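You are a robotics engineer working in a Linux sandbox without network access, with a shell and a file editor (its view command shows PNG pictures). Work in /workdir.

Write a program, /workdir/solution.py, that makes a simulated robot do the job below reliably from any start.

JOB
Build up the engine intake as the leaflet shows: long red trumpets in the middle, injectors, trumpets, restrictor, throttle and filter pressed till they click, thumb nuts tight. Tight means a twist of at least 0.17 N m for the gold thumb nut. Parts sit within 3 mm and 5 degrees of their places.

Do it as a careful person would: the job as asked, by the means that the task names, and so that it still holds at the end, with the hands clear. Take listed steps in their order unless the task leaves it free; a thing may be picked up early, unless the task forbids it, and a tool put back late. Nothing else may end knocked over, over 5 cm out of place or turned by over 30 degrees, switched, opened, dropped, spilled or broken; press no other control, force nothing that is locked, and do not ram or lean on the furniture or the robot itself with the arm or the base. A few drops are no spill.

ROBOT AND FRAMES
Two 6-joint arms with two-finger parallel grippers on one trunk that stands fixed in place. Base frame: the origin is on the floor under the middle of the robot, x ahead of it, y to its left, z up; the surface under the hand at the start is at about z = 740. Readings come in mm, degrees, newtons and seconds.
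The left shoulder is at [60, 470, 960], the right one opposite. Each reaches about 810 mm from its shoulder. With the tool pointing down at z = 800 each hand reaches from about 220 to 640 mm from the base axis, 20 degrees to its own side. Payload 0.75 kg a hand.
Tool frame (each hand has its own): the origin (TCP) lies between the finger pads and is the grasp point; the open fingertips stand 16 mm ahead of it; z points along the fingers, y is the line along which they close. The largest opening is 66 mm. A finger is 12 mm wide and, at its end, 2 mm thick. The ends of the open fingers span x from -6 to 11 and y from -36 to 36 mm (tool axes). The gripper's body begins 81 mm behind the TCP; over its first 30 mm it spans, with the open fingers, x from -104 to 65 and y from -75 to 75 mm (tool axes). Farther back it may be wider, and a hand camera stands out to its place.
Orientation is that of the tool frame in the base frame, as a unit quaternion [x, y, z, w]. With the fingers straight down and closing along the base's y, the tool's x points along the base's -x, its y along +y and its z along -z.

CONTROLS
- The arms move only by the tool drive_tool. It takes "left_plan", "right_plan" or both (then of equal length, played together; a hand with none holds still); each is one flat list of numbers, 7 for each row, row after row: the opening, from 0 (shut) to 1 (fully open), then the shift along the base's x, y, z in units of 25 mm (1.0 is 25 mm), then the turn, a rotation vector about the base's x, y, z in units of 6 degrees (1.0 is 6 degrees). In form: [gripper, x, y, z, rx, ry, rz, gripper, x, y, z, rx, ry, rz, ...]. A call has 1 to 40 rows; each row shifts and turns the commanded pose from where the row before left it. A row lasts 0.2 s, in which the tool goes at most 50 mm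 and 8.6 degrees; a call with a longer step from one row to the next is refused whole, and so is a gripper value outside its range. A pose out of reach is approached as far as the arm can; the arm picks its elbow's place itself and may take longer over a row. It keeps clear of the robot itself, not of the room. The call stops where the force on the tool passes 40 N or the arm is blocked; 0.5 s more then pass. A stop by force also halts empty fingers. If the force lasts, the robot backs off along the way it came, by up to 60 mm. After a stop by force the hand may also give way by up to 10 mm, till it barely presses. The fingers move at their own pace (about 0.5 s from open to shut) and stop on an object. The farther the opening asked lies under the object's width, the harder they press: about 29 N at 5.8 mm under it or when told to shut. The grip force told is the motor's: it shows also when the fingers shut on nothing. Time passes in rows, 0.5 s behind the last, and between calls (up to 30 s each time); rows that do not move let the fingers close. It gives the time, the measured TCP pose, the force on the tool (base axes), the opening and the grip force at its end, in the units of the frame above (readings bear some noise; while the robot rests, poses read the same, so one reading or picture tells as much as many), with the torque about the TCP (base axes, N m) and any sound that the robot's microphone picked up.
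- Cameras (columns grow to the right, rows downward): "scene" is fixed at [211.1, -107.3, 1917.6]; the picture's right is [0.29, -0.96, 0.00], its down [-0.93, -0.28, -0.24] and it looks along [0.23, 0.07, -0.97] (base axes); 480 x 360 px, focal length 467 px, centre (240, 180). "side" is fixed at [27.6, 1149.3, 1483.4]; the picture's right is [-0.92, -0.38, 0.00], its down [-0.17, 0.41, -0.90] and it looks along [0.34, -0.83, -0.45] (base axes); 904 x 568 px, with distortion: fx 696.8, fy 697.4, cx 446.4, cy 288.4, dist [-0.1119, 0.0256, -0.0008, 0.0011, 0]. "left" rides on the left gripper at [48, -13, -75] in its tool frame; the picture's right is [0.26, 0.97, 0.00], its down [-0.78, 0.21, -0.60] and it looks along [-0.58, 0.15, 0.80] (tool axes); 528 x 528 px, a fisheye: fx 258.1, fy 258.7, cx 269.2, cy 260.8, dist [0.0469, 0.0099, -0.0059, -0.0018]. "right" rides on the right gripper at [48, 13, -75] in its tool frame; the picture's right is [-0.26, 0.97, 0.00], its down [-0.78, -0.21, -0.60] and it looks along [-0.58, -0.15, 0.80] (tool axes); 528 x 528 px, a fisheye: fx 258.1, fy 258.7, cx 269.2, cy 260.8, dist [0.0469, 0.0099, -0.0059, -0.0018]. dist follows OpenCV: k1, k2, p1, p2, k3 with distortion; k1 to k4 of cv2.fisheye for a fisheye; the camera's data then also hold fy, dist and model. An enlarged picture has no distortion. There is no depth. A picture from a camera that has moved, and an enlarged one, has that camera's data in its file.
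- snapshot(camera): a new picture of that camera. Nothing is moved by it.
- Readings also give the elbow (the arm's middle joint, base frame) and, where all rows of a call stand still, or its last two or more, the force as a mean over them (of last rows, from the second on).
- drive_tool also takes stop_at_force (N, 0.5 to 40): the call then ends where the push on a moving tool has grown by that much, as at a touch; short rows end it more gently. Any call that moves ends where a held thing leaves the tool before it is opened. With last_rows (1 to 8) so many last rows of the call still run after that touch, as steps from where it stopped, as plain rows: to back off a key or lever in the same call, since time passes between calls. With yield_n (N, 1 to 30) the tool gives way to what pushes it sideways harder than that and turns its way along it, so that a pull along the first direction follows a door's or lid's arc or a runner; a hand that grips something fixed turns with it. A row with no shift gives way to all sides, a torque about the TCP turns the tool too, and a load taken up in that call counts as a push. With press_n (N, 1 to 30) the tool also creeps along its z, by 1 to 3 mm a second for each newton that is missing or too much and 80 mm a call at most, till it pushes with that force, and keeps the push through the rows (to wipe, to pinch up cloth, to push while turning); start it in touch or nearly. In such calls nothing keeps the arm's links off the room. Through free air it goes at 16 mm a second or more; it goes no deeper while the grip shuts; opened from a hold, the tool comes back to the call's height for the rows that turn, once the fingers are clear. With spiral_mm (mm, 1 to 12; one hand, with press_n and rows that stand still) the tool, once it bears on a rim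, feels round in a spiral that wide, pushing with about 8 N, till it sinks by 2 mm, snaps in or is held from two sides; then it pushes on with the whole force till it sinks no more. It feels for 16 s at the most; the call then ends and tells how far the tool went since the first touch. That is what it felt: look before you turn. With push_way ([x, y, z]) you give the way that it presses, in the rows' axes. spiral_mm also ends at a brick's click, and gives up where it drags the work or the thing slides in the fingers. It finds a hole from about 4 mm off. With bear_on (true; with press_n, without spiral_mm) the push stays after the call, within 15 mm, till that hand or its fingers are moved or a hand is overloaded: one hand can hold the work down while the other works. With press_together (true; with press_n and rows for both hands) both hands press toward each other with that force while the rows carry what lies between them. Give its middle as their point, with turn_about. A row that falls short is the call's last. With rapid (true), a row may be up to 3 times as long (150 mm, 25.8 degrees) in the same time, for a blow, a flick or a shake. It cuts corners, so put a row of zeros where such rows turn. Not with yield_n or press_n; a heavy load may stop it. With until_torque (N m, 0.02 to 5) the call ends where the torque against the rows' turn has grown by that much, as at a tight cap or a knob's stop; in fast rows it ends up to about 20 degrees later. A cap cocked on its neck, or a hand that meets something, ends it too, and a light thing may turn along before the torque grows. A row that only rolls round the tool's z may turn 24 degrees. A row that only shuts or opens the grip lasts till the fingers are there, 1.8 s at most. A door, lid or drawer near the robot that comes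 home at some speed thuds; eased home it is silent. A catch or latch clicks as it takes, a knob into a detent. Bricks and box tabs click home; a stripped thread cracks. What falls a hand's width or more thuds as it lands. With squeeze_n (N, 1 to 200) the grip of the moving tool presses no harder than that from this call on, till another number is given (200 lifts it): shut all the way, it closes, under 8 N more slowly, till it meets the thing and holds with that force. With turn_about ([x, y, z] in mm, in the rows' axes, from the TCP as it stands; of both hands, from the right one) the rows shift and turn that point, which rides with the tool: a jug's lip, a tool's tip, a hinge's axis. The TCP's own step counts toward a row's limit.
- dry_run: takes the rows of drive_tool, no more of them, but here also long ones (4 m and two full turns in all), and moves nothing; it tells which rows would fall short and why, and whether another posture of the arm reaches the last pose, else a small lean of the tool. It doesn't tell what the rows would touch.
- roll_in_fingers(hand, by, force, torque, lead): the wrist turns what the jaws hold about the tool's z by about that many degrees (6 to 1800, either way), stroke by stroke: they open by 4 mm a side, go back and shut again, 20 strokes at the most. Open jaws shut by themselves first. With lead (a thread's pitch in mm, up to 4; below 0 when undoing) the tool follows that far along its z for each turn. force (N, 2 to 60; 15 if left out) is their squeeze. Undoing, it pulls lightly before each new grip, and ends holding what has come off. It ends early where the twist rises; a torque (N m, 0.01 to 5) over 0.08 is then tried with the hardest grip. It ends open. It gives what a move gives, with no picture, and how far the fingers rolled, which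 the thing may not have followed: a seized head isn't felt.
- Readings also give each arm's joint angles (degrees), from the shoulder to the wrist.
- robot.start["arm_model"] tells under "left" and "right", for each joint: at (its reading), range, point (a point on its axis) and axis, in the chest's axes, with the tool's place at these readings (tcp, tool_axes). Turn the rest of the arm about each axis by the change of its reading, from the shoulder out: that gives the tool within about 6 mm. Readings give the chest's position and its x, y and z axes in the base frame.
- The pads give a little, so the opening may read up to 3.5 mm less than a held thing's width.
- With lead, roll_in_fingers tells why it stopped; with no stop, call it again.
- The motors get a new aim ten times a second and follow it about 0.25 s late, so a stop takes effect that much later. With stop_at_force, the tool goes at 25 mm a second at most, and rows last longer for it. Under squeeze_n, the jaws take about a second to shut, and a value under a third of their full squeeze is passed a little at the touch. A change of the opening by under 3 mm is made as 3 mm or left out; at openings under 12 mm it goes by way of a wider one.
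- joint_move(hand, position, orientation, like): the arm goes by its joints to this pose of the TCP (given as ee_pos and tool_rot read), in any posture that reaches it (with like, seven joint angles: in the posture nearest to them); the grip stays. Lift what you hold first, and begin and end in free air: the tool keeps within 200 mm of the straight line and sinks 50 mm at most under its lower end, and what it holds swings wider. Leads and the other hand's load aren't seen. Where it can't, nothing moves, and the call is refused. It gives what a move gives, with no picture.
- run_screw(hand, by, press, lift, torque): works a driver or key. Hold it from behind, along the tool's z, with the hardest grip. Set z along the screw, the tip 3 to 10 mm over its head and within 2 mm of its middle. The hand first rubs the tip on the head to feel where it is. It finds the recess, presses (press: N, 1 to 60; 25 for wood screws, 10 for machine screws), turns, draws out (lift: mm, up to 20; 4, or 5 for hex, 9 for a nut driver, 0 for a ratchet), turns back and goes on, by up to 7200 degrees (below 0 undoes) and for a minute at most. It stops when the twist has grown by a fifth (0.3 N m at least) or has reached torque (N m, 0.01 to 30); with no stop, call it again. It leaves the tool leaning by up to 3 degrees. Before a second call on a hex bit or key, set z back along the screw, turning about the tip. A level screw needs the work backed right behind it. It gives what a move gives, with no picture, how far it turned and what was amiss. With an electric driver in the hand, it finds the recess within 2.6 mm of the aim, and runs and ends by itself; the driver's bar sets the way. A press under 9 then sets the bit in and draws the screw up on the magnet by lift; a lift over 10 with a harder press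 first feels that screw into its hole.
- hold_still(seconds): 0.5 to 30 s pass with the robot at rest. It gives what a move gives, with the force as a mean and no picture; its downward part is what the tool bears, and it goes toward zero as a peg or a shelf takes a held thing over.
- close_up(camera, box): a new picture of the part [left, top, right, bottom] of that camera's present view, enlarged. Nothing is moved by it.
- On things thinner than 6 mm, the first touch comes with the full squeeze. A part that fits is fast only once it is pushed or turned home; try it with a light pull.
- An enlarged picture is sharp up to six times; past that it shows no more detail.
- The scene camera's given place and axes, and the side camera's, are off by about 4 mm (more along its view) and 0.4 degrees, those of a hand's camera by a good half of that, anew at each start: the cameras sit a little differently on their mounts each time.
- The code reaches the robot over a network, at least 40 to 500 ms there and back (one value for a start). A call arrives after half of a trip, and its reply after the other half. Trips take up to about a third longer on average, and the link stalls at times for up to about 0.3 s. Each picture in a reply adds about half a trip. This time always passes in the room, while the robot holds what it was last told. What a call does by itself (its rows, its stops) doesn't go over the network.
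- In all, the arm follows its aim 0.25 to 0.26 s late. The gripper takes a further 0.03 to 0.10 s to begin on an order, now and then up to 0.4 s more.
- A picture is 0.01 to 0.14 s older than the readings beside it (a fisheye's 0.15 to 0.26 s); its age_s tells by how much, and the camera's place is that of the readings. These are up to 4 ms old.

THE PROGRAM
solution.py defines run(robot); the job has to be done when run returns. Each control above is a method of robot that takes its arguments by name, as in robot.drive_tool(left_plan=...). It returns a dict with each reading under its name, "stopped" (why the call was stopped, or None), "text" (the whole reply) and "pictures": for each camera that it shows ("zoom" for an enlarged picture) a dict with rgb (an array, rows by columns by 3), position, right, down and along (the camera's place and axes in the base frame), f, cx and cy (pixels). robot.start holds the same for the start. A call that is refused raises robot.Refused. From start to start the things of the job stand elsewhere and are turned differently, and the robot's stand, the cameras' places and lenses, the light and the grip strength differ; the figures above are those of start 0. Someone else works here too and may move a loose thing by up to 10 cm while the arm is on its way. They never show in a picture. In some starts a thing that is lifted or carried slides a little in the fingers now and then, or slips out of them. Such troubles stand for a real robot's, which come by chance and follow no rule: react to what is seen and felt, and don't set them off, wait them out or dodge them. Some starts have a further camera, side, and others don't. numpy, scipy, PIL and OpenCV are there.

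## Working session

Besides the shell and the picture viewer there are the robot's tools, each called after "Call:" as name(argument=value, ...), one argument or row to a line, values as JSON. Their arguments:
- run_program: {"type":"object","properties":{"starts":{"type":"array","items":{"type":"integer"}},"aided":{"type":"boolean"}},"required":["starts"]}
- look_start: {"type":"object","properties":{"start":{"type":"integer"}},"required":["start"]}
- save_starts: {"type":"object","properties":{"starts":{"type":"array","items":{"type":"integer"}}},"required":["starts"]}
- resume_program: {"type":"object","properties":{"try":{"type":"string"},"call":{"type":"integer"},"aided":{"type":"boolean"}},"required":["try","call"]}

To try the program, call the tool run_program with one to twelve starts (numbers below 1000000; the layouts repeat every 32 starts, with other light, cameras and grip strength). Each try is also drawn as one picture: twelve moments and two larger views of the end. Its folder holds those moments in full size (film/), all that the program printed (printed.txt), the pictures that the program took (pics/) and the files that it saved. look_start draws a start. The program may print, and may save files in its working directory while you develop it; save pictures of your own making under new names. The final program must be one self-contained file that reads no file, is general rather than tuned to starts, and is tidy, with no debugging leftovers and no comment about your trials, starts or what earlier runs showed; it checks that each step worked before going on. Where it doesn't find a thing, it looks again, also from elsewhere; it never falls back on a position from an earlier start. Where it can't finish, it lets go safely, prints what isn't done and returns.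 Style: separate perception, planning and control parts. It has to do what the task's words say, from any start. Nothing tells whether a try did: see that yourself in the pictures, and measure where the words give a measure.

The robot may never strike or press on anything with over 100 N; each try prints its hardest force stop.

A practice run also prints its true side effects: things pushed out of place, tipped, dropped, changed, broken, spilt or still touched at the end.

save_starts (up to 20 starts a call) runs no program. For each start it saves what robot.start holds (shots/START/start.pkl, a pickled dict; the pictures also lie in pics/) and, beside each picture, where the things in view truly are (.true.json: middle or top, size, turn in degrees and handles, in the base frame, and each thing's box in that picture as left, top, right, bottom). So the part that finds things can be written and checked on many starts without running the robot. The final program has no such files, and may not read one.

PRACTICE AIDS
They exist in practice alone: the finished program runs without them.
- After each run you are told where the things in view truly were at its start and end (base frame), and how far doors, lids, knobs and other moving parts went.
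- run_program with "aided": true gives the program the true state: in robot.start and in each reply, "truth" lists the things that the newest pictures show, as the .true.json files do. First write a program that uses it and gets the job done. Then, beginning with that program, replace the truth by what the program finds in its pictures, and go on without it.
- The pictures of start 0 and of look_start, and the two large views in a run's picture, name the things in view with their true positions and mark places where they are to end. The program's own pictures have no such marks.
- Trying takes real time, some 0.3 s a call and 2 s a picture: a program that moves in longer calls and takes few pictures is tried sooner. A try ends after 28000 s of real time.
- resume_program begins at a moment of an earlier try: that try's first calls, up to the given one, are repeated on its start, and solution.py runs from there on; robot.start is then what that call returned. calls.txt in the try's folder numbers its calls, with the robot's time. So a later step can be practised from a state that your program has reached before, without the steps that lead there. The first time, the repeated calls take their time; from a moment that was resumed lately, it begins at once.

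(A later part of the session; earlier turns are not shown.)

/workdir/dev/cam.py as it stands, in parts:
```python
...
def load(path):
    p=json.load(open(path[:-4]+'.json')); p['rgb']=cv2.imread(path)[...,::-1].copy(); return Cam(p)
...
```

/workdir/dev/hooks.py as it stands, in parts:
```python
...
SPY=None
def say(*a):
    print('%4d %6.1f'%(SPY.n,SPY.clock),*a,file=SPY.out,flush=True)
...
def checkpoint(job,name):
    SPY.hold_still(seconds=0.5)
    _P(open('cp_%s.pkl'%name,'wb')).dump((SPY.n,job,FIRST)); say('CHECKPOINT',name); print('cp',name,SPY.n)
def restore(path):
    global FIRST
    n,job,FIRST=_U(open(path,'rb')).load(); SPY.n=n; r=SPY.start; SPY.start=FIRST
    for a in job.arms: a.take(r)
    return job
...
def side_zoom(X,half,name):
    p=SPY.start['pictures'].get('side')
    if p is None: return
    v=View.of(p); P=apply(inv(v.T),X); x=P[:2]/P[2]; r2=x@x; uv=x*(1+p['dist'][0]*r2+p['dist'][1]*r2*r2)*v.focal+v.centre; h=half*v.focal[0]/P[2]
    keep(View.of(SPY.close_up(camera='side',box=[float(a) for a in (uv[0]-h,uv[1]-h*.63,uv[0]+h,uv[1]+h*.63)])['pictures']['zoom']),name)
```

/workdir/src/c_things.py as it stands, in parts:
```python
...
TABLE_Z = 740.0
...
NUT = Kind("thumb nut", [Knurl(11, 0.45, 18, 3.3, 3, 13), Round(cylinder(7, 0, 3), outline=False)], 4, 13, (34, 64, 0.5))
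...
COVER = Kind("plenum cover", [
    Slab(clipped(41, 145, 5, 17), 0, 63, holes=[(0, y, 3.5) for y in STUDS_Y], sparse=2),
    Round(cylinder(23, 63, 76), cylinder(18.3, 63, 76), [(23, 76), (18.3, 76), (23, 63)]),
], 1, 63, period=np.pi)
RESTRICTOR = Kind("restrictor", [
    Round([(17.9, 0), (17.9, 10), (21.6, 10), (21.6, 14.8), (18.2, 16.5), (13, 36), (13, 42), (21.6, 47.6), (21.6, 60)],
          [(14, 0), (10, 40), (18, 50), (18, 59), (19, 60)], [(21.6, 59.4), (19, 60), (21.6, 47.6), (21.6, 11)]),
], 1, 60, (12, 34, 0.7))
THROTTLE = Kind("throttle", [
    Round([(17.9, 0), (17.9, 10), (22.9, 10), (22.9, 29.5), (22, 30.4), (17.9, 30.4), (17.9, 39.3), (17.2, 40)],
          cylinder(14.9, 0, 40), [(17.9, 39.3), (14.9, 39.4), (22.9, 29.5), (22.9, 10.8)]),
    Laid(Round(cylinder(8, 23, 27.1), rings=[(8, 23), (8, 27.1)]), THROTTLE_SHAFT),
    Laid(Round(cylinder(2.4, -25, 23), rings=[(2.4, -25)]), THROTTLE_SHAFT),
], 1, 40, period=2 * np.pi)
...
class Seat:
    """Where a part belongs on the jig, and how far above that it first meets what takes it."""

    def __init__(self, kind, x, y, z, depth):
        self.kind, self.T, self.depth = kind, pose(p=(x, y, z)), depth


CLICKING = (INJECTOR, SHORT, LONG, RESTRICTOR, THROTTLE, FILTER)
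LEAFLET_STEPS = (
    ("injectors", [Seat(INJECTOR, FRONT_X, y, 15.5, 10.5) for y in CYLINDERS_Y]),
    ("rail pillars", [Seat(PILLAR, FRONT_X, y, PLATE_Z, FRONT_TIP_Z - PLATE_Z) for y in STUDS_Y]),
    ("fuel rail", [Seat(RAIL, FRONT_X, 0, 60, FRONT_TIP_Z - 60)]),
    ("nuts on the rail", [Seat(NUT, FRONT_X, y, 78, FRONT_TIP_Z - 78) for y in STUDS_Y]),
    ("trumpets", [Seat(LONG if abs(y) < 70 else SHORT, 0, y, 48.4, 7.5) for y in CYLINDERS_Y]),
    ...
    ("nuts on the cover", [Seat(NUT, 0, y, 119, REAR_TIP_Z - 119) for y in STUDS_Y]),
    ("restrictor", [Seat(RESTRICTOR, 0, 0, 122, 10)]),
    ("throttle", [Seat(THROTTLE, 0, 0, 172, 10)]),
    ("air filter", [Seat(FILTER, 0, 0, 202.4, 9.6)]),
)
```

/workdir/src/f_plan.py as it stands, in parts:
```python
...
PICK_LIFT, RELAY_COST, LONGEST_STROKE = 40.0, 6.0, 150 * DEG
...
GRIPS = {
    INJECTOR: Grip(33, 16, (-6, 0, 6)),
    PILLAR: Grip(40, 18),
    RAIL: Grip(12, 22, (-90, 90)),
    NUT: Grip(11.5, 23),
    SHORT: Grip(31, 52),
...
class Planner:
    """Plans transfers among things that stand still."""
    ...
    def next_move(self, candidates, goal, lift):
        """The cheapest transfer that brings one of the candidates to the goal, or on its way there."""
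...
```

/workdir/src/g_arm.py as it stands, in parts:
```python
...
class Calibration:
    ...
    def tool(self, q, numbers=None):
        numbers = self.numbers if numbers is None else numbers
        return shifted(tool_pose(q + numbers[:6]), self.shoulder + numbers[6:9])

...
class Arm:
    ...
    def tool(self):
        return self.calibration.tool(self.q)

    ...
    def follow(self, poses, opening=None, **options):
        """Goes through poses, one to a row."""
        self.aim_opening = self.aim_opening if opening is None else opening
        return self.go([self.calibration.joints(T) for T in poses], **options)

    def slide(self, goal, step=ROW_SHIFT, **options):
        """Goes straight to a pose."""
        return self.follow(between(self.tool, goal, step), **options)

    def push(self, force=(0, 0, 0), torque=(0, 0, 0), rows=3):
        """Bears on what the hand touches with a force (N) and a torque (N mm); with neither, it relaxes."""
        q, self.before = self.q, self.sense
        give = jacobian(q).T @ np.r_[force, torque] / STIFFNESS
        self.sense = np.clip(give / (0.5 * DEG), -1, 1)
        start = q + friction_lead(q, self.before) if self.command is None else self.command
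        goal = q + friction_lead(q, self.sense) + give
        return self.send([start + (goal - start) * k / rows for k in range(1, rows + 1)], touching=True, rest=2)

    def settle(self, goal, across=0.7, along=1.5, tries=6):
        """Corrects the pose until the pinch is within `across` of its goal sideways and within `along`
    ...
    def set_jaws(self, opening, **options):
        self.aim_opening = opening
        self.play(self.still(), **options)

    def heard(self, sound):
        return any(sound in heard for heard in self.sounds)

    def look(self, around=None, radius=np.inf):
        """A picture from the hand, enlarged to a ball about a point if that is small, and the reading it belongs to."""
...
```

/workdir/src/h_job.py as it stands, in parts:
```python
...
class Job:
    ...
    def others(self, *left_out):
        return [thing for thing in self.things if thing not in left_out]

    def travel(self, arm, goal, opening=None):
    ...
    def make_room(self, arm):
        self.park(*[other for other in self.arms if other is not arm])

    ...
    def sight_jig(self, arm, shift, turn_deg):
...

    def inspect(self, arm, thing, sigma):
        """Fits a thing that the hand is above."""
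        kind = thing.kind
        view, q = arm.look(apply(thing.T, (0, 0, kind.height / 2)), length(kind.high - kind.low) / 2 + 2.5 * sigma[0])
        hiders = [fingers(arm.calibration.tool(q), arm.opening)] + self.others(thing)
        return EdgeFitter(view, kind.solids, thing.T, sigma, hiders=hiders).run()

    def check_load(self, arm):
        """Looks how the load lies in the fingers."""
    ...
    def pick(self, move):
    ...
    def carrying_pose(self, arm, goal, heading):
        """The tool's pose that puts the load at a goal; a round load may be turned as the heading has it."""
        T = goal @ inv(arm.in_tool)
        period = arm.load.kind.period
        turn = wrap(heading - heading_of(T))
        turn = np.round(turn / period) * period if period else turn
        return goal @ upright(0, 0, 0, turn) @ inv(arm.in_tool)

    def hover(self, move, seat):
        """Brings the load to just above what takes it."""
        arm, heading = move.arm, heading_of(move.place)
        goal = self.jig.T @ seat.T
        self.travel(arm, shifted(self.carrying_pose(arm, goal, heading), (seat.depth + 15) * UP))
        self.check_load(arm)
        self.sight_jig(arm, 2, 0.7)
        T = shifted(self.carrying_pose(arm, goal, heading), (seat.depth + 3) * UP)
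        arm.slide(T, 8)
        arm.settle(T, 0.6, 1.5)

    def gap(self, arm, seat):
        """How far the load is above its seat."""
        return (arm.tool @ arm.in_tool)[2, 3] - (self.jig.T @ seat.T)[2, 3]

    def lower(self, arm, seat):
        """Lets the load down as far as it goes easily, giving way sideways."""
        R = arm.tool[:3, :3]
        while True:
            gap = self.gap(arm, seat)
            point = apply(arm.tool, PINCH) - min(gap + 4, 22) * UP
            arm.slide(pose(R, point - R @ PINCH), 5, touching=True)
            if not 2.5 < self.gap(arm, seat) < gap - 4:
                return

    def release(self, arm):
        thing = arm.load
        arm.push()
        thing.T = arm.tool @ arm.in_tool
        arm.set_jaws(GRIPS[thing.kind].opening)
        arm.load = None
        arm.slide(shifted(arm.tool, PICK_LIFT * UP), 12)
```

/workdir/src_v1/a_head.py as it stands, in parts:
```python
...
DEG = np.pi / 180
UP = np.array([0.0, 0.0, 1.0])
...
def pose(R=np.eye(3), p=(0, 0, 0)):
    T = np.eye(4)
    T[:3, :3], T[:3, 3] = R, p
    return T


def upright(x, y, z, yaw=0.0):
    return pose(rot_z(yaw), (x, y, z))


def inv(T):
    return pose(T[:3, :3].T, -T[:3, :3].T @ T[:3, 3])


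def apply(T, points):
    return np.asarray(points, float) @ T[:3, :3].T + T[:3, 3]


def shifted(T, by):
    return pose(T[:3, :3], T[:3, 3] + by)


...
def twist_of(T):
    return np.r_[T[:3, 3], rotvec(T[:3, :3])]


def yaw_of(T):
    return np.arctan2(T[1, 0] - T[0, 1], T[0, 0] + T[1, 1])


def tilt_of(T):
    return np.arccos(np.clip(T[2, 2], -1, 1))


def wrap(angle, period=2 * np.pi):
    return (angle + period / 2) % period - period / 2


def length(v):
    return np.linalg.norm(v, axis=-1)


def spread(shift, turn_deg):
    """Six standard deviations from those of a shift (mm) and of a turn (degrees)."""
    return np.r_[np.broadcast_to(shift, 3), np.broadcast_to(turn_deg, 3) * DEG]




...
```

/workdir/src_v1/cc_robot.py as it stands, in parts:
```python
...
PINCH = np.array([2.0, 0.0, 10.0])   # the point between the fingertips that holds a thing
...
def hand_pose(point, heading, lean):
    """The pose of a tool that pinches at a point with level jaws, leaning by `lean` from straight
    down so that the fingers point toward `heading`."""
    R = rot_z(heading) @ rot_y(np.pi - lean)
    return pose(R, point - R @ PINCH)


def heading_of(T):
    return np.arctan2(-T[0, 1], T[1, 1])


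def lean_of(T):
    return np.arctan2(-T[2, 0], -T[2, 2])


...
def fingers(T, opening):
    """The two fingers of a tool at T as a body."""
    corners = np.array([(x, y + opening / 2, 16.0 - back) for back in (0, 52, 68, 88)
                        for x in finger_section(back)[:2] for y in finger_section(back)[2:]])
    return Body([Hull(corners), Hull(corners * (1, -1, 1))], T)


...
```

```bash
cd /workdir
python - <<'E'
import re
p='src/h_job.py'; s=open(p).read()
a=s.index('    def hover(self, move, seat):')
s=s[:a]+'''    def hover(self, move, seat):
        """Brings the load to just above what takes it; returns where the seat is seen to be."""
        arm, heading = move.arm, heading_of(move.place)
        goal = self.jig.T @ seat.T
        self.travel(arm, shifted(self.carrying_pose(arm, goal, heading), (seat.depth + 15) * UP))
        self.check_load(arm)
        self.sight_jig(arm, 2, 0.7)
        for host in (thing for thing in self.things if thing.kind is seat.host):
            mouth = (0, 0, host.kind.height)
            fit = self.inspect(arm, host, spread((1.5, 1.5, 1.5), (0.3, 0.3, 0.5 if host.kind.period else 0)), mouth, 45)
            if fit.support > 0.4:
                goal = shifted(goal, apply(fit.T, mouth) - apply(host.T, mouth))
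        T = shifted(self.carrying_pose(arm, goal, heading), (seat.depth + 3) * UP)
        arm.slide(T, 8)
        arm.settle(T, 0.6, 1.5)
        return goal

    def lower(self, arm, goal):
        """Lets the load down as far as it goes easily, giving way sideways."""
        R = arm.tool[:3, :3]
        while True:
            gap = arm.gap(goal)
            point = apply(arm.tool, PINCH) - min(gap + 4, 22) * UP
            arm.slide(pose(R, point - R @ PINCH), 5, touching=True)
            if not 2.5 < arm.gap(goal) < gap - 4:
                return

    def press(self, arm, forces):
        """Pushes down ever harder till something clicks; tells whether it did."""
        for force in forces:
            arm.push((0, 0, -force))
            if arm.heard("snap"):
                return True
        return False

    def release(self, arm):
        thing = arm.load
        arm.push()
        thing.T = arm.tool @ arm.in_tool
        arm.set_jaws(GRIPS[thing.kind].opening)
        arm.load = None
        arm.slide(shifted(arm.tool, PICK_LIFT * UP), 12)

    def put_down(self, move):
        arm, thing = move.arm, move.thing
        self.travel(arm, shifted(self.carrying_pose(arm, move.goal, heading_of(move.place)), 20 * UP))
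        self.check_load(arm)
        arm.slide(shifted(self.carrying_pose(arm, move.goal, heading_of(move.place)), 5 * UP), 8)
        self.lower(arm, move.goal)
        self.release(arm)
        thing.T = upright(*thing.T[:2, 3], TABLE_Z, yaw_of(thing.T))

    def mount_part(self, move, seat):
        arm, thing = move.arm, move.thing
        goal = self.hover(move, seat)
        arm.sounds = []
        self.lower(arm, goal)
        self.press(arm, (8, 14, 20, 26, 32) if seat.kind in CLICKING else (4,))
        self.release(arm)
        thing.T, thing.seat = goal, seat
        self.inspect(arm, thing, spread((1, 1, 3), (1, 1, 2 if seat.kind.period else 0)))

    def screw_down(self, nut):
        arm, lean, first, last = plan_strokes(self.arms, nut.T, self.others(nut))
        self.make_room(arm)
        nut.T = shifted(nut.T, 6 * UP)
        self.travel(arm, hand_pose(apply(nut.T, (0, 0, 35)), first, lean), GRIPS[NUT].opening)
        for _ in range(int(10 * 2 * np.pi / (first - last))):
            fit = self.inspect(arm, nut, spread((1.5, 1.5, 1.5), (0.3, 0.3, 5)))
            nut.T = upright(*fit.T[:3, 3], yaw_of(fit.T))
            point = apply(nut.T, (0, 0, 10))
            arm.settle(hand_pose(point, first, lean), 2.0, 1.5)
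            start = heading_of(arm.tool)
            arm.set_jaws(0, squeeze_n=24)
            free = arm.swing(point - UP, lean, last, touching=True, until_torque=0.22)
            turned = wrap(start - heading_of(arm.tool))
            arm.push()
            arm.set_jaws(GRIPS[NUT].opening)
            if not free and turned < 25 * DEG:
                break
            arm.swing(point, lean, first)
        arm.slide(shifted(arm.tool, PICK_LIFT * UP), 12)

    def install(self, seat):
        for _ in range(3):
            loose = [thing for thing in self.things if thing.kind is seat.kind and thing.seat is None]
            move = Planner(self.arms, self.things, self.table).next_move(loose, self.jig.T @ seat.T, seat.depth + 12)
            self.pick(move)
            if move.goal[2, 3] > TABLE_Z + 5:
                break
            self.put_down(move)
        self.mount_part(move, seat)
        if seat.kind is NUT:
            self.screw_down(move.thing)

    def in_order(self, seats):
        """The seats of a step, those first that lie farthest from the parts, so that no part is carried past its like."""
        middle = np.mean([thing.T[1, 3] for thing in self.things if thing.kind is seats[0].kind and thing.seat is None])
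        return sorted(seats, key=lambda seat: -abs((self.jig.T @ seat.T)[1, 3] - middle))
'''
s=s.replace('''    def inspect(self, arm, thing, sigma):
        """Fits a thing that the hand is above."""
        kind = thing.kind
        view, q = arm.look(apply(thing.T, (0, 0, kind.height / 2)), length(kind.high - kind.low) / 2 + 2.5 * sigma[0])
        hiders = [fingers(arm.calibration.tool(q), arm.opening)] + self.others(thing)
''','''    def inspect(self, arm, thing, sigma, around=None, radius=None):
        """Fits a thing that the hand is above."""
        kind = thing.kind
        view, q = arm.look(apply(thing.T, around or (0, 0, kind.height / 2)), radius or length(kind.high - kind.low) / 2 + 2.5 * sigma[0])
        hiders = [fingers(arm.calibration.tool(q), arm.opening)] + self.others(thing)
''')
open(p,'w').write(s)
p='src/g_arm.py'; s=open(p).read()
s=s.replace('''    def push(self, force''','''    def swing(self, point, lean, heading, **options):
        """Turns the tool about the upright through a point that it pinches."""
        start = heading + wrap(heading_of(self.tool) - heading)
        headings = np.linspace(start, heading, int(abs(heading - start) / (8 * DEG)) + 2)[1:]
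        return self.follow([hand_pose(point, h, lean) for h in headings], **options)

    def gap(self, goal):
        """How far the load is above a goal."""
        return (self.tool @ self.in_tool)[2, 3] - goal[2, 3]

    def push(self, force''')
open(p,'w').write(s)
p='src/c_things.py'; s=open(p).read()
s=s.replace('''    """Where a part belongs on the jig, and how far above that it first meets what takes it."""

    def __init__(self, kind, x, y, z, depth):
        self.kind, self.T, self.depth = kind, pose(p=(x, y, z)), depth
''','''    """Where a part belongs on the jig, how far above that it first meets what takes it, and the
    kind of the part that takes it if that isn't the jig."""

    def __init__(self, kind, x, y, z, depth, host=None):
        self.kind, self.T, self.depth, self.host = kind, pose(p=(x, y, z)), depth, host
''').replace('122, 10)','122, 10, COVER)').replace('172, 10)','172, 10, RESTRICTOR)').replace('202.4, 9.6)','202.4, 9.6, THROTTLE)')
open(p,'w').write(s)
E
cat > dev/xlib.py <<'E'
JOB=None; SEAT=None
def state(arm,tag=''):
    T=arm.tool; say(tag,arm.name[0],'pinch',apply(inv(JOB.jig.T),apply(T,PINCH)).round(1),'h %.0f l %.0f r %.1f'%(heading_of(T)/DEG,lean_of(T)/DEG,T[2,1]/DEG),'F',arm.force,'Mz',arm.moment[2],'open',arm.opening,arm.reply[arm.name+'_grip_force'])
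def rel(T,seat):
    D=inv(JOB.jig.T@seat.T)@T; return np.r_[D[:3,3],D[0,2]/DEG,D[1,2]/DEG,wrap(yaw_of(D),seat.kind.period or 7)/DEG].round(1)
def where(arm,seat,tag):
    say(tag,'off',rel(arm.tool@arm.in_tool,seat),'Fz',arm.force[2],'open',arm.opening)
def truth(name,near=None):
    r=SPY.log[-1][3].get('truth')
    if r is None: return ''
    r=r['things'] if isinstance(r,dict) else r
    L=[t for t in r if name in t['name']]
    if near is not None and L: L=[min(L,key=lambda t:length(np.array(t['centre'])-near))]
    return ['T %s z%s yaw %s tilt %s'%(t['centre'][:2],t.get('foot_top_z'),t.get('yaw'),t.get('tilt')) for t in L]
TRUE_NAME={'fuel rail':'fuel rail','thumb nut':'nut','short trumpet':'short','long trumpet':'long','plenum cover':'cover','air filter':'filter'}
def true_of(thing,T=None): return truth(TRUE_NAME.get(thing.kind.name,thing.kind.name),apply(thing.T if T is None else T,(0,0,thing.kind.height/2)))
def after(cls,name,hook,before=None):
    f=getattr(cls,name)
    def g(s,*a,**k):
        if before: before(s,*a,**k)
        r=f(s,*a,**k)
        if hook: hook(r,s,*a,**k)
        return r
    setattr(cls,name,g)
def _seat(s,seat):
    global SEAT,JOB
    SEAT=seat; JOB=s; say('=====',seat.kind.name,seat.T[:3,3])
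after(Job,'install',None,_seat)
after(Planner,'next_move',lambda m,s,*a: say('PLAN','%.1f'%m.cost,*((m.arm.name,'lean %.0f pick %.0f place %.0f'%(lean_of(m.pick)/DEG,heading_of(m.pick)/DEG,heading_of(m.place)/DEG),m.thing.T[:2,3].round(),m.goal[:3,3].round()) if m.arm else ())))
after(Job,'hover',lambda g,s,m,seat:(say('goal',rel(g,seat)),where(m.arm,seat,'hover')))
after(Job,'lower',lambda r,s,arm,*a:where(arm,SEAT,'low'))
after(Arm,'push',lambda r,arm,force=(0,0,0),*a,**k: where(arm,SEAT,'push %d'%-force[2]) if arm.load and force[2] else None)
after(Job,'check_load',lambda r,s,arm,*a:say('load',twist_of(inv(pose(p=PINCH))@arm.in_tool@pose(p=(0,0,GRIPS[arm.load.kind].height)))[:3].round(1),'tilt %.1f'%(tilt_of(arm.load.T)/DEG),'open',arm.opening,*true_of(arm.load)))
after(Job,'inspect',lambda f,s,arm,thing,*a: say('SEEN',thing.kind.name,rel(f.T,thing.seat),*true_of(thing,f.T)) if thing.seat else None)
after(Arm,'swing',lambda r,arm,*a,**k: state(arm,'swung') if k else None)
_ps=plan_strokes
def plan_strokes(*a):
    r=_ps(*a); say('STROKES',r[0].name,np.array(r[1:])/DEG); return r
E
cat > dev/x7.py <<'E'
def main(robot):
    global JOB
    job=JOB=restore('/workdir/runs/015_start0/cp_fuel_rail.pkl')
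    for t in job.things:
        if t.seat: t.seat.host=None
    for name,seats in LEAFLET_STEPS[3:]:
        for seat in job.in_order(seats):
            job.install(seat); side_zoom(apply(job.jig.T@seat.T,(0,0,20)),130,name.replace(' ','_'))
        checkpoint(job,name.replace(' ','_'))
E
./mk.sh x7
```

```text
(no output)
```

Call:
resume_program(
  try="015_start0",
  call=235,
  aided=true,
)

```text
start 0: the program ran to its end; ended at 1729 s after 673 calls; force stops 9, the hardest at 40 N; side effects: intake filter is still touched; picture: runs/019_start0/film.png
truly, at the start (base frame, mm): rail pillar middle [574.0, 230.0, 763.0], turned -113.0 degrees; rail pillar middle [697.0, 183.0, 763.0], turned -118.0 degrees; fuel rail middle [296.0, -78.0, 749.0], turned -83.0 degrees; plenum cover middle [596.0, 344.0, 778.0], turned 1.0 degrees; fuel injector middle [383.0, 102.0, 773.0], turned -83.0 degrees; fuel injector middle [390.0, 48.0, 773.0], turned -83.0 degrees; fuel injector middle [396.0, -7.0, 773.0], turned -83.0 degrees; fuel injector middle [403.0, -61.0, 773.0], turned -83.0 degrees; gold thumb nut middle [328.0, 114.0, 746.0], turned -94.0 degrees; gold thumb nut middle [306.0, 165.0, 746.0], turned -103.0 degrees; short intake trumpet middle [344.0, -258.0, 758.0], turned -93.0 degrees; long intake trumpet middle [317.0, -342.0, 765.0], turned -124.0 degrees; long intake trumpet middle [492.0, -240.0, 765.0], turned -101.0 degrees; short intake trumpet middle [420.0, -395.0, 758.0], turned -108.0 degrees; gold thumb nut middle [524.0, 135.0, 746.0], turned -76.0 degrees; gold thumb nut middle [624.0, 174.0, 746.0], turned -63.0 degrees
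truly, at the end (base frame, mm): fuel rail middle [477.0, -36.0, 809.0], turned -90.0 degrees; plenum cover middle [555.0, -34.0, 834.0], turned -89.0 degrees; fuel injector middle [473.0, 0.0, 782.0], turned -90.0 degrees; fuel injector middle [473.0, -70.0, 782.0], turned -90.0 degrees; gold thumb nut middle [575.0, -140.0, 864.0], turned 144.0 degrees; short intake trumpet middle [555.0, -140.0, 806.0], turned -40.0 degrees; long intake trumpet middle [555.0, -70.0, 813.0], turned -42.0 degrees; long intake trumpet middle [553.0, -7.0, 813.0], turned -124.0 degrees; short intake trumpet middle [555.0, 70.0, 806.0], turned -114.0 degrees; gold thumb nut middle [555.0, 35.0, 864.0], turned -66.0 degrees; gold thumb nut middle [477.0, 35.0, 828.0], turned -111.0 degrees; air restrictor middle [555.0, -34.0, 893.0], turned -121.0 degrees; throttle body middle [555.0, -35.0, 933.0], turned -79.0 degrees; air filter middle [512.0, -342.0, 817.0], turned -125.0 degrees; injector board middle [396.0, 23.0, 749.0], turned -83.0 degrees; leaflet middle [798.0, -67.0, 873.0], turned -97.0 degrees
cp nuts_on_the_rail 357
cp trumpets 451
cp plenum_cover 482
cp nuts_on_the_cover 842
cp restrictor 873
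cp throttle 901
Traceback (most recent call last):
  File "solution.py", line 1528, in run
    try: main(SPY)
         ~~~~^^^^^
  File "solution.py", line 1584, in main
    job.install(seat); side_zoom(apply(job.jig.T@seat.T,(0,0,20)),130,name.replace(' ','_'))
    ~~~~~~~~~~~^^^^^^
  File "solution.py", line 1559, in g
    r=f(s,*a,**k)
  File "solution.py", line 1447, in install
    self.pick(move)
    ~~~~~~~~~^^^^^^
  File "solution.py", line 1350, in pick
    self.check_load(arm)
    ~~~~~~~~~~~~~~~^^^^^
  File "solution.py", line 1559, in g
    r=f(s,*a,**k)
  File "solution.py", line 1327, in check_load
    raise Trouble(f"the {kind.name} is not in the fingers")
<run_path>.Trouble: the air filter is not in the fingers

real 910s
```

```bash
cd /workdir; grep -v ' fit ' runs/019_start0/log.txt | cut -c1-170 | awk '/swung|SEEN thumb/{n++; if(n>14 && n%6>1) next} /=====/{n=0} {print}' | head -150
```

```text
 235    0.0 ===== thumb nut [-78. -70.  78.]
 235    0.0 PLAN 0.9 right lean 25 pick 65 place 71 [334. 113.] [ 482. -105.  818.]
 242  423.2 load [-0.1  1.5 -0.3] tilt 0.2 open 20.5 T [326.0, 116.0] z[786.0, 799.0] yaw -94.0 tilt 0
 244  427.5 load [-0.   1.5 -0.4] tilt 0.1 open 20.5 T [477.0, -105.0] z[842.0, 855.0] yaw -88.0 tilt 0
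 252  438.6 goal [ 0.  0.  0. -0.  0.  0.]
 252  438.6 hover off [ 1.  -0.1 16.   0.3  0.1 14.7] Fz -0.5 open 20.5
 253  440.6 low off [ 4.7  3.4 12.9 -0.7 -0.9 14.3] Fz 17.5 open 20.5
 254  442.6 push 4 off [ 4.3  3.2 13.2 -0.6 -0.7 14.5] Fz 8.5 open 20.5
 258  447.7 SEEN thumb nut [-0.4 -0.1 -2.4 -0.1 -0.  -0. ] T [534.0, -97.0] z[754.0, 767.0] yaw -95.0 tilt 0
 258  447.7 STROKES right [  0.   115.84 -34.16]
 260  451.2 SEEN thumb nut [ 1.2 -1.2  5.1  0.  -0.  -0.8] T [534.0, -97.0] z[754.0, 767.0] yaw -95.0 tilt 0
 265  466.1 swung r pinch [-76.9 -70.8  93.8] h -33 l 0 r -0.4 F [11.7 11.  -0.3] Mz 0.17 open 5.3 28.3
 269  474.1 SEEN thumb nut [ 0.4 -0.1  5.5 -0.   0.   0.1] T [534.0, -97.0] z[754.0, 767.0] yaw -95.0 tilt 0
 272  486.5 swung r pinch [-75.7 -71.8  93.5] h -33 l 0 r 0.3 F [ 8.   7.1 -3.1] Mz 0.2 open 5.3 29.1
 276  494.6 SEEN thumb nut [ 0.4 -2.9  4.6  0.  -0.  -0.2] T [534.0, -97.0] z[754.0, 767.0] yaw -95.0 tilt 0
 279  505.8 swung r pinch [-79.5 -69.3  93.4] h -33 l 0 r 0.9 F [16.9 15.4 -2.7] Mz 0.18 open 5.3 29.2
 283  513.8 SEEN thumb nut [ 0.4 -4.3  4.5  0.  -0.   0. ] T [534.0, -97.0] z[754.0, 767.0] yaw -95.0 tilt 0
 285  518.7   !  {'until_torque': 0.22} row 4 (right hand): the torque grew by the amount asked; CMD=MEAS []
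 285  518.7 swung r pinch [-77.2 -72.8  92.9] h 100 l 0 r -0.0 F [5.5 4.5 2.1] Mz -0.21 open 5.3 29.4
 289  523.7 ===== thumb nut [-78.  70.  78.]
 289  523.7 PLAN 0.6 left lean 25 pick -28 place -66 [629. 173.] [482.  35. 818.]
 298  544.7 load [ 1.2  1.2 -0.3] tilt 0.3 open 21.4 T [625.0, 176.0] z[783.0, 796.0] yaw -62.0 tilt 0
 300  548.7 load [ 1.2  1.2 -0.2] tilt 0.3 open 21.4 T [477.0, 35.0] z[844.0, 857.0] yaw -100.0 tilt 0
 302  552.3 goal [ 0.  0.  0. -0.  0.  0.]
 302  552.3 hover off [  0.3  -0.4  15.3   0.1   0.  -37. ] Fz 3.2 open 21.4
 304  555.9 low off [  0.8  -0.9   6.8  -0.3   0.4 -37.6] Fz 13.0 open 21.1
 305  557.7 push 4 off [  0.7  -1.1   6.9  -0.3   0.4 -38. ] Fz 10.0 open 21.1
 309  562.7 SEEN thumb nut [ 0.2 -0.2  4.6  0.1 -0.3 -0. ] T [477.0, 35.0] z[824.0, 837.0] yaw -97.0 tilt 0
 309  562.7 STROKES left [  15.     29.13 -120.87]
 311  567.5 SEEN thumb nut [-0.4  0.1  7.3 -0.1 -0.1  5.8] T [477.0, 35.0] z[824.0, 837.0] yaw -97.0 tilt 0
 317  579.7 swung l pinch [-78.9  69.5  93.5] h -120 l 15 r 0.5 F [-17.2  13.6  -0.6] Mz 0.1 open 20.8 18.9
 321  587.7 SEEN thumb nut [-0.5  0.   6.6 -0.1 -0.1  8.3] T [477.0, 35.0] z[823.0, 836.0] yaw 126.0 tilt 0
 324  596.0 swung l pinch [-78.6  69.3  94.2] h -121 l 15 r 0.1 F [-17.3  14.3   0.7] Mz 0.07 open 20.8 18.4
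 328  604.2 SEEN thumb nut [-0.5 -0.   6.3 -0.1 -0.1 12.4] T [477.0, 35.0] z[823.0, 836.0] yaw -10.0 tilt 0
 330  611.7 swung l pinch [-79.3  68.5  94.6] h -121 l 15 r 0.7 F [-16.1  13.8   0.5] Mz 0.06 open 21.7 22.0
 334  619.7 SEEN thumb nut [-0.4  0.1  5.8 -0.1 -0.1  6.1] T [477.0, 35.0] z[823.0, 836.0] yaw -156.0 tilt 0
 336  627.0 swung l pinch [-78.2  70.2  92.9] h -121 l 15 r 0.6 F [-14.5  11.9  -0.6] Mz 0.1 open 21.4 21.8
 340  635.0 SEEN thumb nut [-0.6  0.1  5.4 -0.1 -0.1  7.7] T [477.0, 35.0] z[822.0, 835.0] yaw 45.0 tilt 0
 343  643.4 swung l pinch [-79.   69.2  90.3] h -121 l 15 r 0.1 F [-17.1  12.5  -1.2] Mz 0.1 open 20.5 21.3
 347  651.5 SEEN thumb nut [-0.7  0.3  5.3 -0.1 -0.1  3.3] T [477.0, 35.0] z[822.0, 835.0] yaw -99.0 tilt 0
 352  659.1   !  {'until_torque': 0.22} row 4 (left hand): the force on the tool passed its limit at 40 N (the readings are from after the stop); CMD=MEAS []
 352  659.1 swung l pinch [-80.5  69.   87.3] h 16 l 15 r 0.3 F [-11.3  16.7   1. ] Mz -0.07 open 21.7 21.2
 357  666.0 CHECKPOINT nuts_on_the_rail
 357  666.0 ===== short trumpet [  0.  105.   48.4]
 357  666.0 PLAN 4.7 right lean 40 pick 52 place 47 [ 426. -394.] [560.  70. 788.]
 366  684.8 load [ 0.3  1.1 -0.3] tilt 0.6 open 49.6 T [418.0, -397.0] z[782.0, 819.0] yaw -108.0 tilt 1
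 368  690.6 load [ 0.3  1.  -0.3] tilt 0.3 open 49.6 T [555.0, 69.0] z[806.0, 843.0] yaw -113.0 tilt 0
 370  693.5 goal [ 0.  0.  0. -0.  0.  0.]
 370  693.5 hover off [-0.  -0.3 10.1  0.1 -0.1 -4.9] Fz 3.7 open 49.6
 371  695.1 low off [ 0.4  1.4  1.3 -0.4 -0.5 -4.8] Fz 5.2 open 49.6
 372  697.0 push 8 off [ 0.1  0.8  1.  -0.4 -0.3 -4.9] Fz 10.5 open 49.6
 373  698.9 push 14 off [ 0.3  0.4  0.5 -0.4 -0.2 -5.1] Fz 14.8 open 49.3
 374  701.2   !  {}  ['heard: snap']
 374  701.2 push 20 off [ -2.9  -5.2 -14.1   0.5   1.5  -4.5] Fz 16.3 open 45.9
 378  706.4 SEEN short trumpet [ 0.1  0.5  1.  -0.1 -0.   0. ] T [555.0, 70.0] z[788.0, 824.0] yaw -114.0 tilt 0
 379  706.4 ===== long trumpet [ 0.  35.  48.4]
 379  706.4 PLAN 1.5 right lean 30 pick 78 place 43 [ 498. -240.] [560.  -0. 788.]
 387  720.8 load [-1.3  1.4 -1.1] tilt 1.1 open 50.8 T [491.0, -242.0] z[783.0, 835.0] yaw -100.0 tilt 1
 389  725.4 load [-1.3  1.4 -1.1] tilt 0.3 open 50.8 T [550.0, -2.0] z[808.0, 858.0] yaw -135.0 tilt 0
 397  737.0 goal [ 0.  0.  0. -0.  0.  0.]
 397  737.0 hover off [  0.2  -0.7   9.9   0.8   0.4 -34. ] Fz 2.0 open 48.7
 398  738.6 low off [  3.7  -3.9   0.7   0.4   0.6 -34.5] Fz 6.9 open 48.0
 399  740.5 push 8 off [  1.5  -4.2  -1.4   0.6   1.  -34.7] Fz 9.5 open 47.1
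 400  742.4 push 14 off [ -5.7  -1.7  -6.5   1.4   1.4 -34.9] Fz 14.1 open 45.9
 401  744.2 push 20 off [ -8.3  -1.4  -9.6   1.7   1.5 -35. ] Fz 24.8 open 45.0
 402  745.9   !  {} row 5 (right hand): the force on the tool passed its limit at 40 N (the readings are from after the stop); CMD=MEAS []
 402  745.9 push 26 off [ -8.6  -1.2  -8.5   1.6   1.4 -35.1] Fz 1.4 open 45.0
 403  747.6   !  {} row 5 (right hand): the force on the tool passed its limit at 40 N (the readings are from after the stop); CMD=MEAS []
 403  747.6 push 32 off [-10.2  -2.3  -8.4   1.6   1.3 -35. ] Fz 0.0 open 45.0
 407  752.6 SEEN long trumpet [-0.1  1.4  6.3  0.2  1.1 -0. ] T [551.0, -6.0] z[778.0, 848.0] yaw -130.0 tilt 69
 408  752.6 ===== long trumpet [  0.  -35.   48.4]
 408  752.6 PLAN 2.0 right lean 20 pick -34 place 49 [ 323. -341.] [560. -70. 788.]
 415  765.8 load [-1.2  1.4 -0.3] tilt 0.4 open 50.8 T [317.0, -340.0] z[784.0, 834.0] yaw -124.0 tilt 0
 417  771.3 load [-1.1  1.4 -0.2] tilt 0.3 open 50.8 T [555.0, -74.0] z[810.0, 860.0] yaw -41.0 tilt 0
 421  777.1 goal [ 0.  0.  0. -0.  0.  0.]
 421  777.1 hover off [-0.1 -0.5 11.1  0.3  0.6 82.9] Fz -1.1 open 50.8
 422  779.0 low off [ 0.5  1.4  2.3  0.3  0.1 82.8] Fz 10.0 open 50.8
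 423  780.8 push 8 off [ 0.1  1.1  1.8  0.4  0.2 82.7] Fz 11.7 open 50.8
 424  782.7   !  {}  ['heard: snap']
 424  782.7 push 14 off [-0.7  0.5  0.8  0.7  0.3 82.7] Fz 15.8 open 50.8
 428  787.6 SEEN long trumpet [ 0.1  0.7  1.4 -0.2 -0.   0. ] T [555.0, -70.0] z[788.0, 838.0] yaw -42.0 tilt 0
 429  787.6 ===== short trumpet [   0.  -105.    48.4]
 429  787.6 PLAN 1.4 right lean 20 pick -24 place 33 [ 350. -258.] [ 560. -140.  788.]
 437  802.4 load [-1.2  1.3 -0.5] tilt 0.1 open 49.3 T [344.0, -256.0] z[785.0, 821.0] yaw -93.0 tilt 0
 439  807.2 load [-0.2  1.3 -0.7] tilt 0.2 open 49.3 T [555.0, -144.0] z[810.0, 846.0] yaw -39.0 tilt 0
 442  811.7 goal [ 0.  0.  0. -0.  0.  0.]
 442  811.7 hover off [ 0.5 -0.3  9.8 -0.3  0.1 57.6] Fz 2.5 open 49.3
 443  813.4 low off [ 4.2  2.8  8.3 -1.3 -0.5 57.4] Fz 14.4 open 49.0
 444  815.2 push 8 off [ 1.8  1.8  1.  -0.8 -0.3 56.9] Fz 8.6 open 49.0
 445  817.6   !  {}  ['heard: snap']
 445  817.6 push 14 off [-1.4 -0.7 -9.2  0.1  0.2 56.8] Fz 11.5 open 45.6
 449  822.5 SEEN short trumpet [ 0.3  0.5  1.5 -0.2 -0.1  0. ] T [555.0, -140.0] z[788.0, 824.0] yaw -40.0 tilt 0
 451  825.3 CHECKPOINT trumpets
 451  825.3 ===== plenum cover [ 0.   0.  55.9]
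 451  825.3 PLAN 3.2 left lean 45 pick 31 place -60 [600. 342.] [560. -35. 796.]
 464  849.9 load [ 0.9  1.  -1.7] tilt 0.6 open 45.6 T [592.0, 344.0] z[776.0, 856.0] yaw 1.0 tilt 1
 466  855.7 load [-0.5  1.4  0.4] tilt 0.8 open 45.6 T [554.0, -35.0] z[884.0, 961.0] yaw -90.0 tilt 0
 468  858.9   !  {} row 3 (left hand): the force on the tool passed its limit at 40 N (the readings are from after the stop); CMD=MEAS []
 469  860.6   !  {} row 2 (left hand): the force on the tool passed its limit at 40 N (the readings are from after the stop); CMD=MEAS []
 471  863.0   !  {} row 2 (left hand): the force on the tool passed its limit at 40 N (the readings are from after the stop); CMD=MEAS []
 472  864.7   !  {} row 2 (left hand): the force on the tool passed its limit at 40 N (the readings are from after the stop); CMD=MEAS []
 474  867.3 goal [ 0.  0.  0. -0.  0.  0.]
 474  867.3 hover off [-1.3  0.7 67.5  0.8 -0.7 -0.1] Fz -13.5 open 45.6
 475  868.4   !  {} row 2 (left hand): the force on the tool passed its limit at 40 N (the readings are from after the stop); CMD=MEAS []
 475  868.4 low off [-1.2  2.1 64.1  0.8 -1.1 -0.4] Fz -5.5 open 45.6
 476  870.4 push 4 off [-2.7  2.4 63.1  1.  -1.2 -0.5] Fz -0.3 open 45.6
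 480  875.1 SEEN plenum cover [-0.1 -0.2 -0.5  0.4 -0.3  0. ] T [556.0, -36.0] z[796.0, 872.0] yaw -90.0 tilt 0
 482  877.7 CHECKPOINT plenum_cover
 482  877.7 ===== thumb nut [  0. -70. 119.]
 482  877.7 PLAN 3.0 right lean 30 pick 68 place 36 [312. 164.] [ 560. -105.  859.]
 495  906.8 load [-2.6  1.5 -1. ] tilt 0.5 open 21.4 T [306.0, 165.0] z[788.0, 801.0] yaw -102.0 tilt 0
 497  911.5 load [-2.6  1.5 -0.9] tilt 0.4 open 21.4 T [556.0, -109.0] z[884.0, 898.0] yaw -134.0 tilt 0
 505  922.2 goal [ 0.  0.  0. -0.  0.  0.]
 505  922.2 hover off [ -0.1   0.1  14.2   0.5   0.4 -31.7] Fz 1.3 open 21.4
 507  925.5 low off [  1.3   1.6   5.4   0.    0.  -31.5] Fz 10.2 open 20.5
 508  927.4 push 4 off [  1.2   1.6   5.5  -0.1   0.2 -31.1] Fz 8.2 open 20.5
 512  932.3 SEEN thumb nut [-0.8  0.2  6.7 -0.4  0.2  0. ] T [555.0, -105.0] z[864.0, 877.0] yaw -122.0 tilt 0
 512  932.3 STROKES right [ 20.   101.11 -28.89]
 514  936.2 SEEN thumb nut [ 0.6  0.   7.  -0.  -0.1  0.5] T [555.0, -105.0] z[864.0, 877.0] yaw -122.0 tilt 0
 518  947.1 swung r pinch [  0.4 -70.5 140. ] h -29 l 20 r -1.7 F [-12.5 -12.3  -3. ] Mz 0.0 open 22.0 22.8
 522  954.7 SEEN thumb nut [ 1.3  0.   7.   0.  -0.   0.7] T [541.0, -117.0] z[854.0, 886.0] yaw 154.0 tilt 102
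 530  969.3 swung r pinch [  5.5 -79.3 137.9] h -29 l 20 r -0.6 F [-21.4 -21.    2.3] Mz 0.18 open 20.5 22.1
 534  976.9 SEEN thumb nut [1.9 0.5 7.5 0.  0.  0.1] T [556.0, -119.0] z[855.0, 877.0] yaw 137.0 tilt 18
 537  987.2 swung r pinch [  4.2 -71.3 136.4] h -28 l 20 r -1.0 F [-18.3 -17.6  -0.3] Mz 0.28 open 5.3 29.0
 541  994.7 SEEN thumb nut [ 3.3 -1.   6.4  0.  -0.   0.7] T [563.0, -131.0] z[858.0, 871.0] yaw 156.0 tilt 0
 544 1005.0 swung r pinch [  4.4 -66.8 135.9] h -29 l 20 r -0.9 F [-14.  -13.9  -0.1] Mz 0.27 open 5.6 29.1
 548 1012.3 SEEN thumb nut [ 5.1 -2.4  5.3  0.  -0.   3.5] T [564.0, -134.0] z[858.0, 871.0] yaw 168.0 tilt 0
 551 1021.8 swung r pinch [  3.4 -67.6 137.6] h -28 l 20 r -1.3 F [-17.2 -15.    3.5] Mz 0.22 open 5.3 28.8
 555 1029.1 SEEN thumb nut [ 7.9 -2.8  4.9  0.  -0.   6.8] T [573.0, -141.0] z[858.0, 871.0] yaw 146.0 tilt 0
 558 1038.1   !  {'until_torque': 0.22} row 11 (right hand): the force on the tool passed its limit at 40 N (the readings are from after the stop); CMD=MEAS []
 558 1038.1 swung r pinch [ -1.8 -71.6 129.7] h 27 l 17 r -1.3 F [10.9  9.1  5.1] Mz -0.11 open 5.3 29.1
 562 1044.6 SEEN thumb nut [11.3 -4.6  3.9  0.  -0.   8.7] T [573.0, -141.0] z[858.0, 871.0] yaw 146.0 tilt 0
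 582 1079.8   !  {'until_torque': 0.22} row 3 (right hand): the torque grew by the amount asked; CMD=MEAS []
 586 1084.8 ===== thumb nut [  0.  70. 119.]
 586 1084.8 PLAN 1.7 left lean 25 pick -76 place -41 [529. 134.] [560.  35. 859.]
 594 1104.7 load [-0.9  1.2 -0. ] tilt 0.6 open 22.0 T [528.0, 134.0] z[786.0, 799.0] yaw -76.0 tilt 0
 596 1108.6 load [-0.9  1.2  0.1] tilt 0.2 open 22.0 T [551.0, 36.0] z[883.0, 896.0] yaw -41.0 tilt 0
 604 1119.4 goal [ 0.  0.  0. -0.  0.  0.]
 604 1119.4 hover off [ 1.  -0.3 13.5  0.6 -0.3 41.6] Fz 2.3 open 22.0
 606 1122.8 low off [ 0.5 -0.   5.8  0.1 -0.1 41.9] Fz 5.5 open 22.0
 607 1124.6 push 4 off [ 0.4 -0.   5.8 -0.2  0.1 42.1] Fz 11.8 open 22.0
 611 1129.6 SEEN thumb nut [0.2 0.5 5.9 0.2 1.2 0. ] T [555.0, 35.0] z[864.0, 877.0] yaw -40.0 tilt 0
 611 1129.6 STROKES left [ 40.    13.98 -96.02]
 613 1133.2 SEEN thumb nut [-0.8  0.4  6.3 -0.1 -0.   2.3] T [555.0, 35.0] z[864.0, 877.0] yaw -40.0 tilt 0
 621 1147.5 swung l pinch [ -0.6  70.  134.8] h -96 l 40 r 0.8 F [-18.3   7.6  -0.5] Mz 0.17 open 20.8 19.9
 625 1154.6 SEEN thumb nut [-0.9  0.5  5.8 -0.1 -0.   0.7] T [555.0, 35.0] z[864.0, 877.0] yaw -162.0 tilt 0
 628 1162.4 swung l pinch [ -0.9  68.9 135.1] h -97 l 40 r 1.0 F [-10.4   4.9   0.7] Mz 0.14 open 22.0 21.8
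 632 1169.3 SEEN thumb nut [-0.5  0.1  5.2 -0.1 -0.   9. ] T [555.0, 35.0] z[863.0, 876.0] yaw 87.0 tilt 0
 635 1177.1 swung l pinch [ -0.7  68.3 134.5] h -97 l 40 r 0.6 F [-18.5   9.9   0. ] Mz 0.19 open 20.5 21.5
 639 1183.9 SEEN thumb nut [-0.6  0.6  5.  -0.1 -0.  14.7] T [555.0, 35.0] z[863.0, 876.0] yaw -28.0 tilt 0
```

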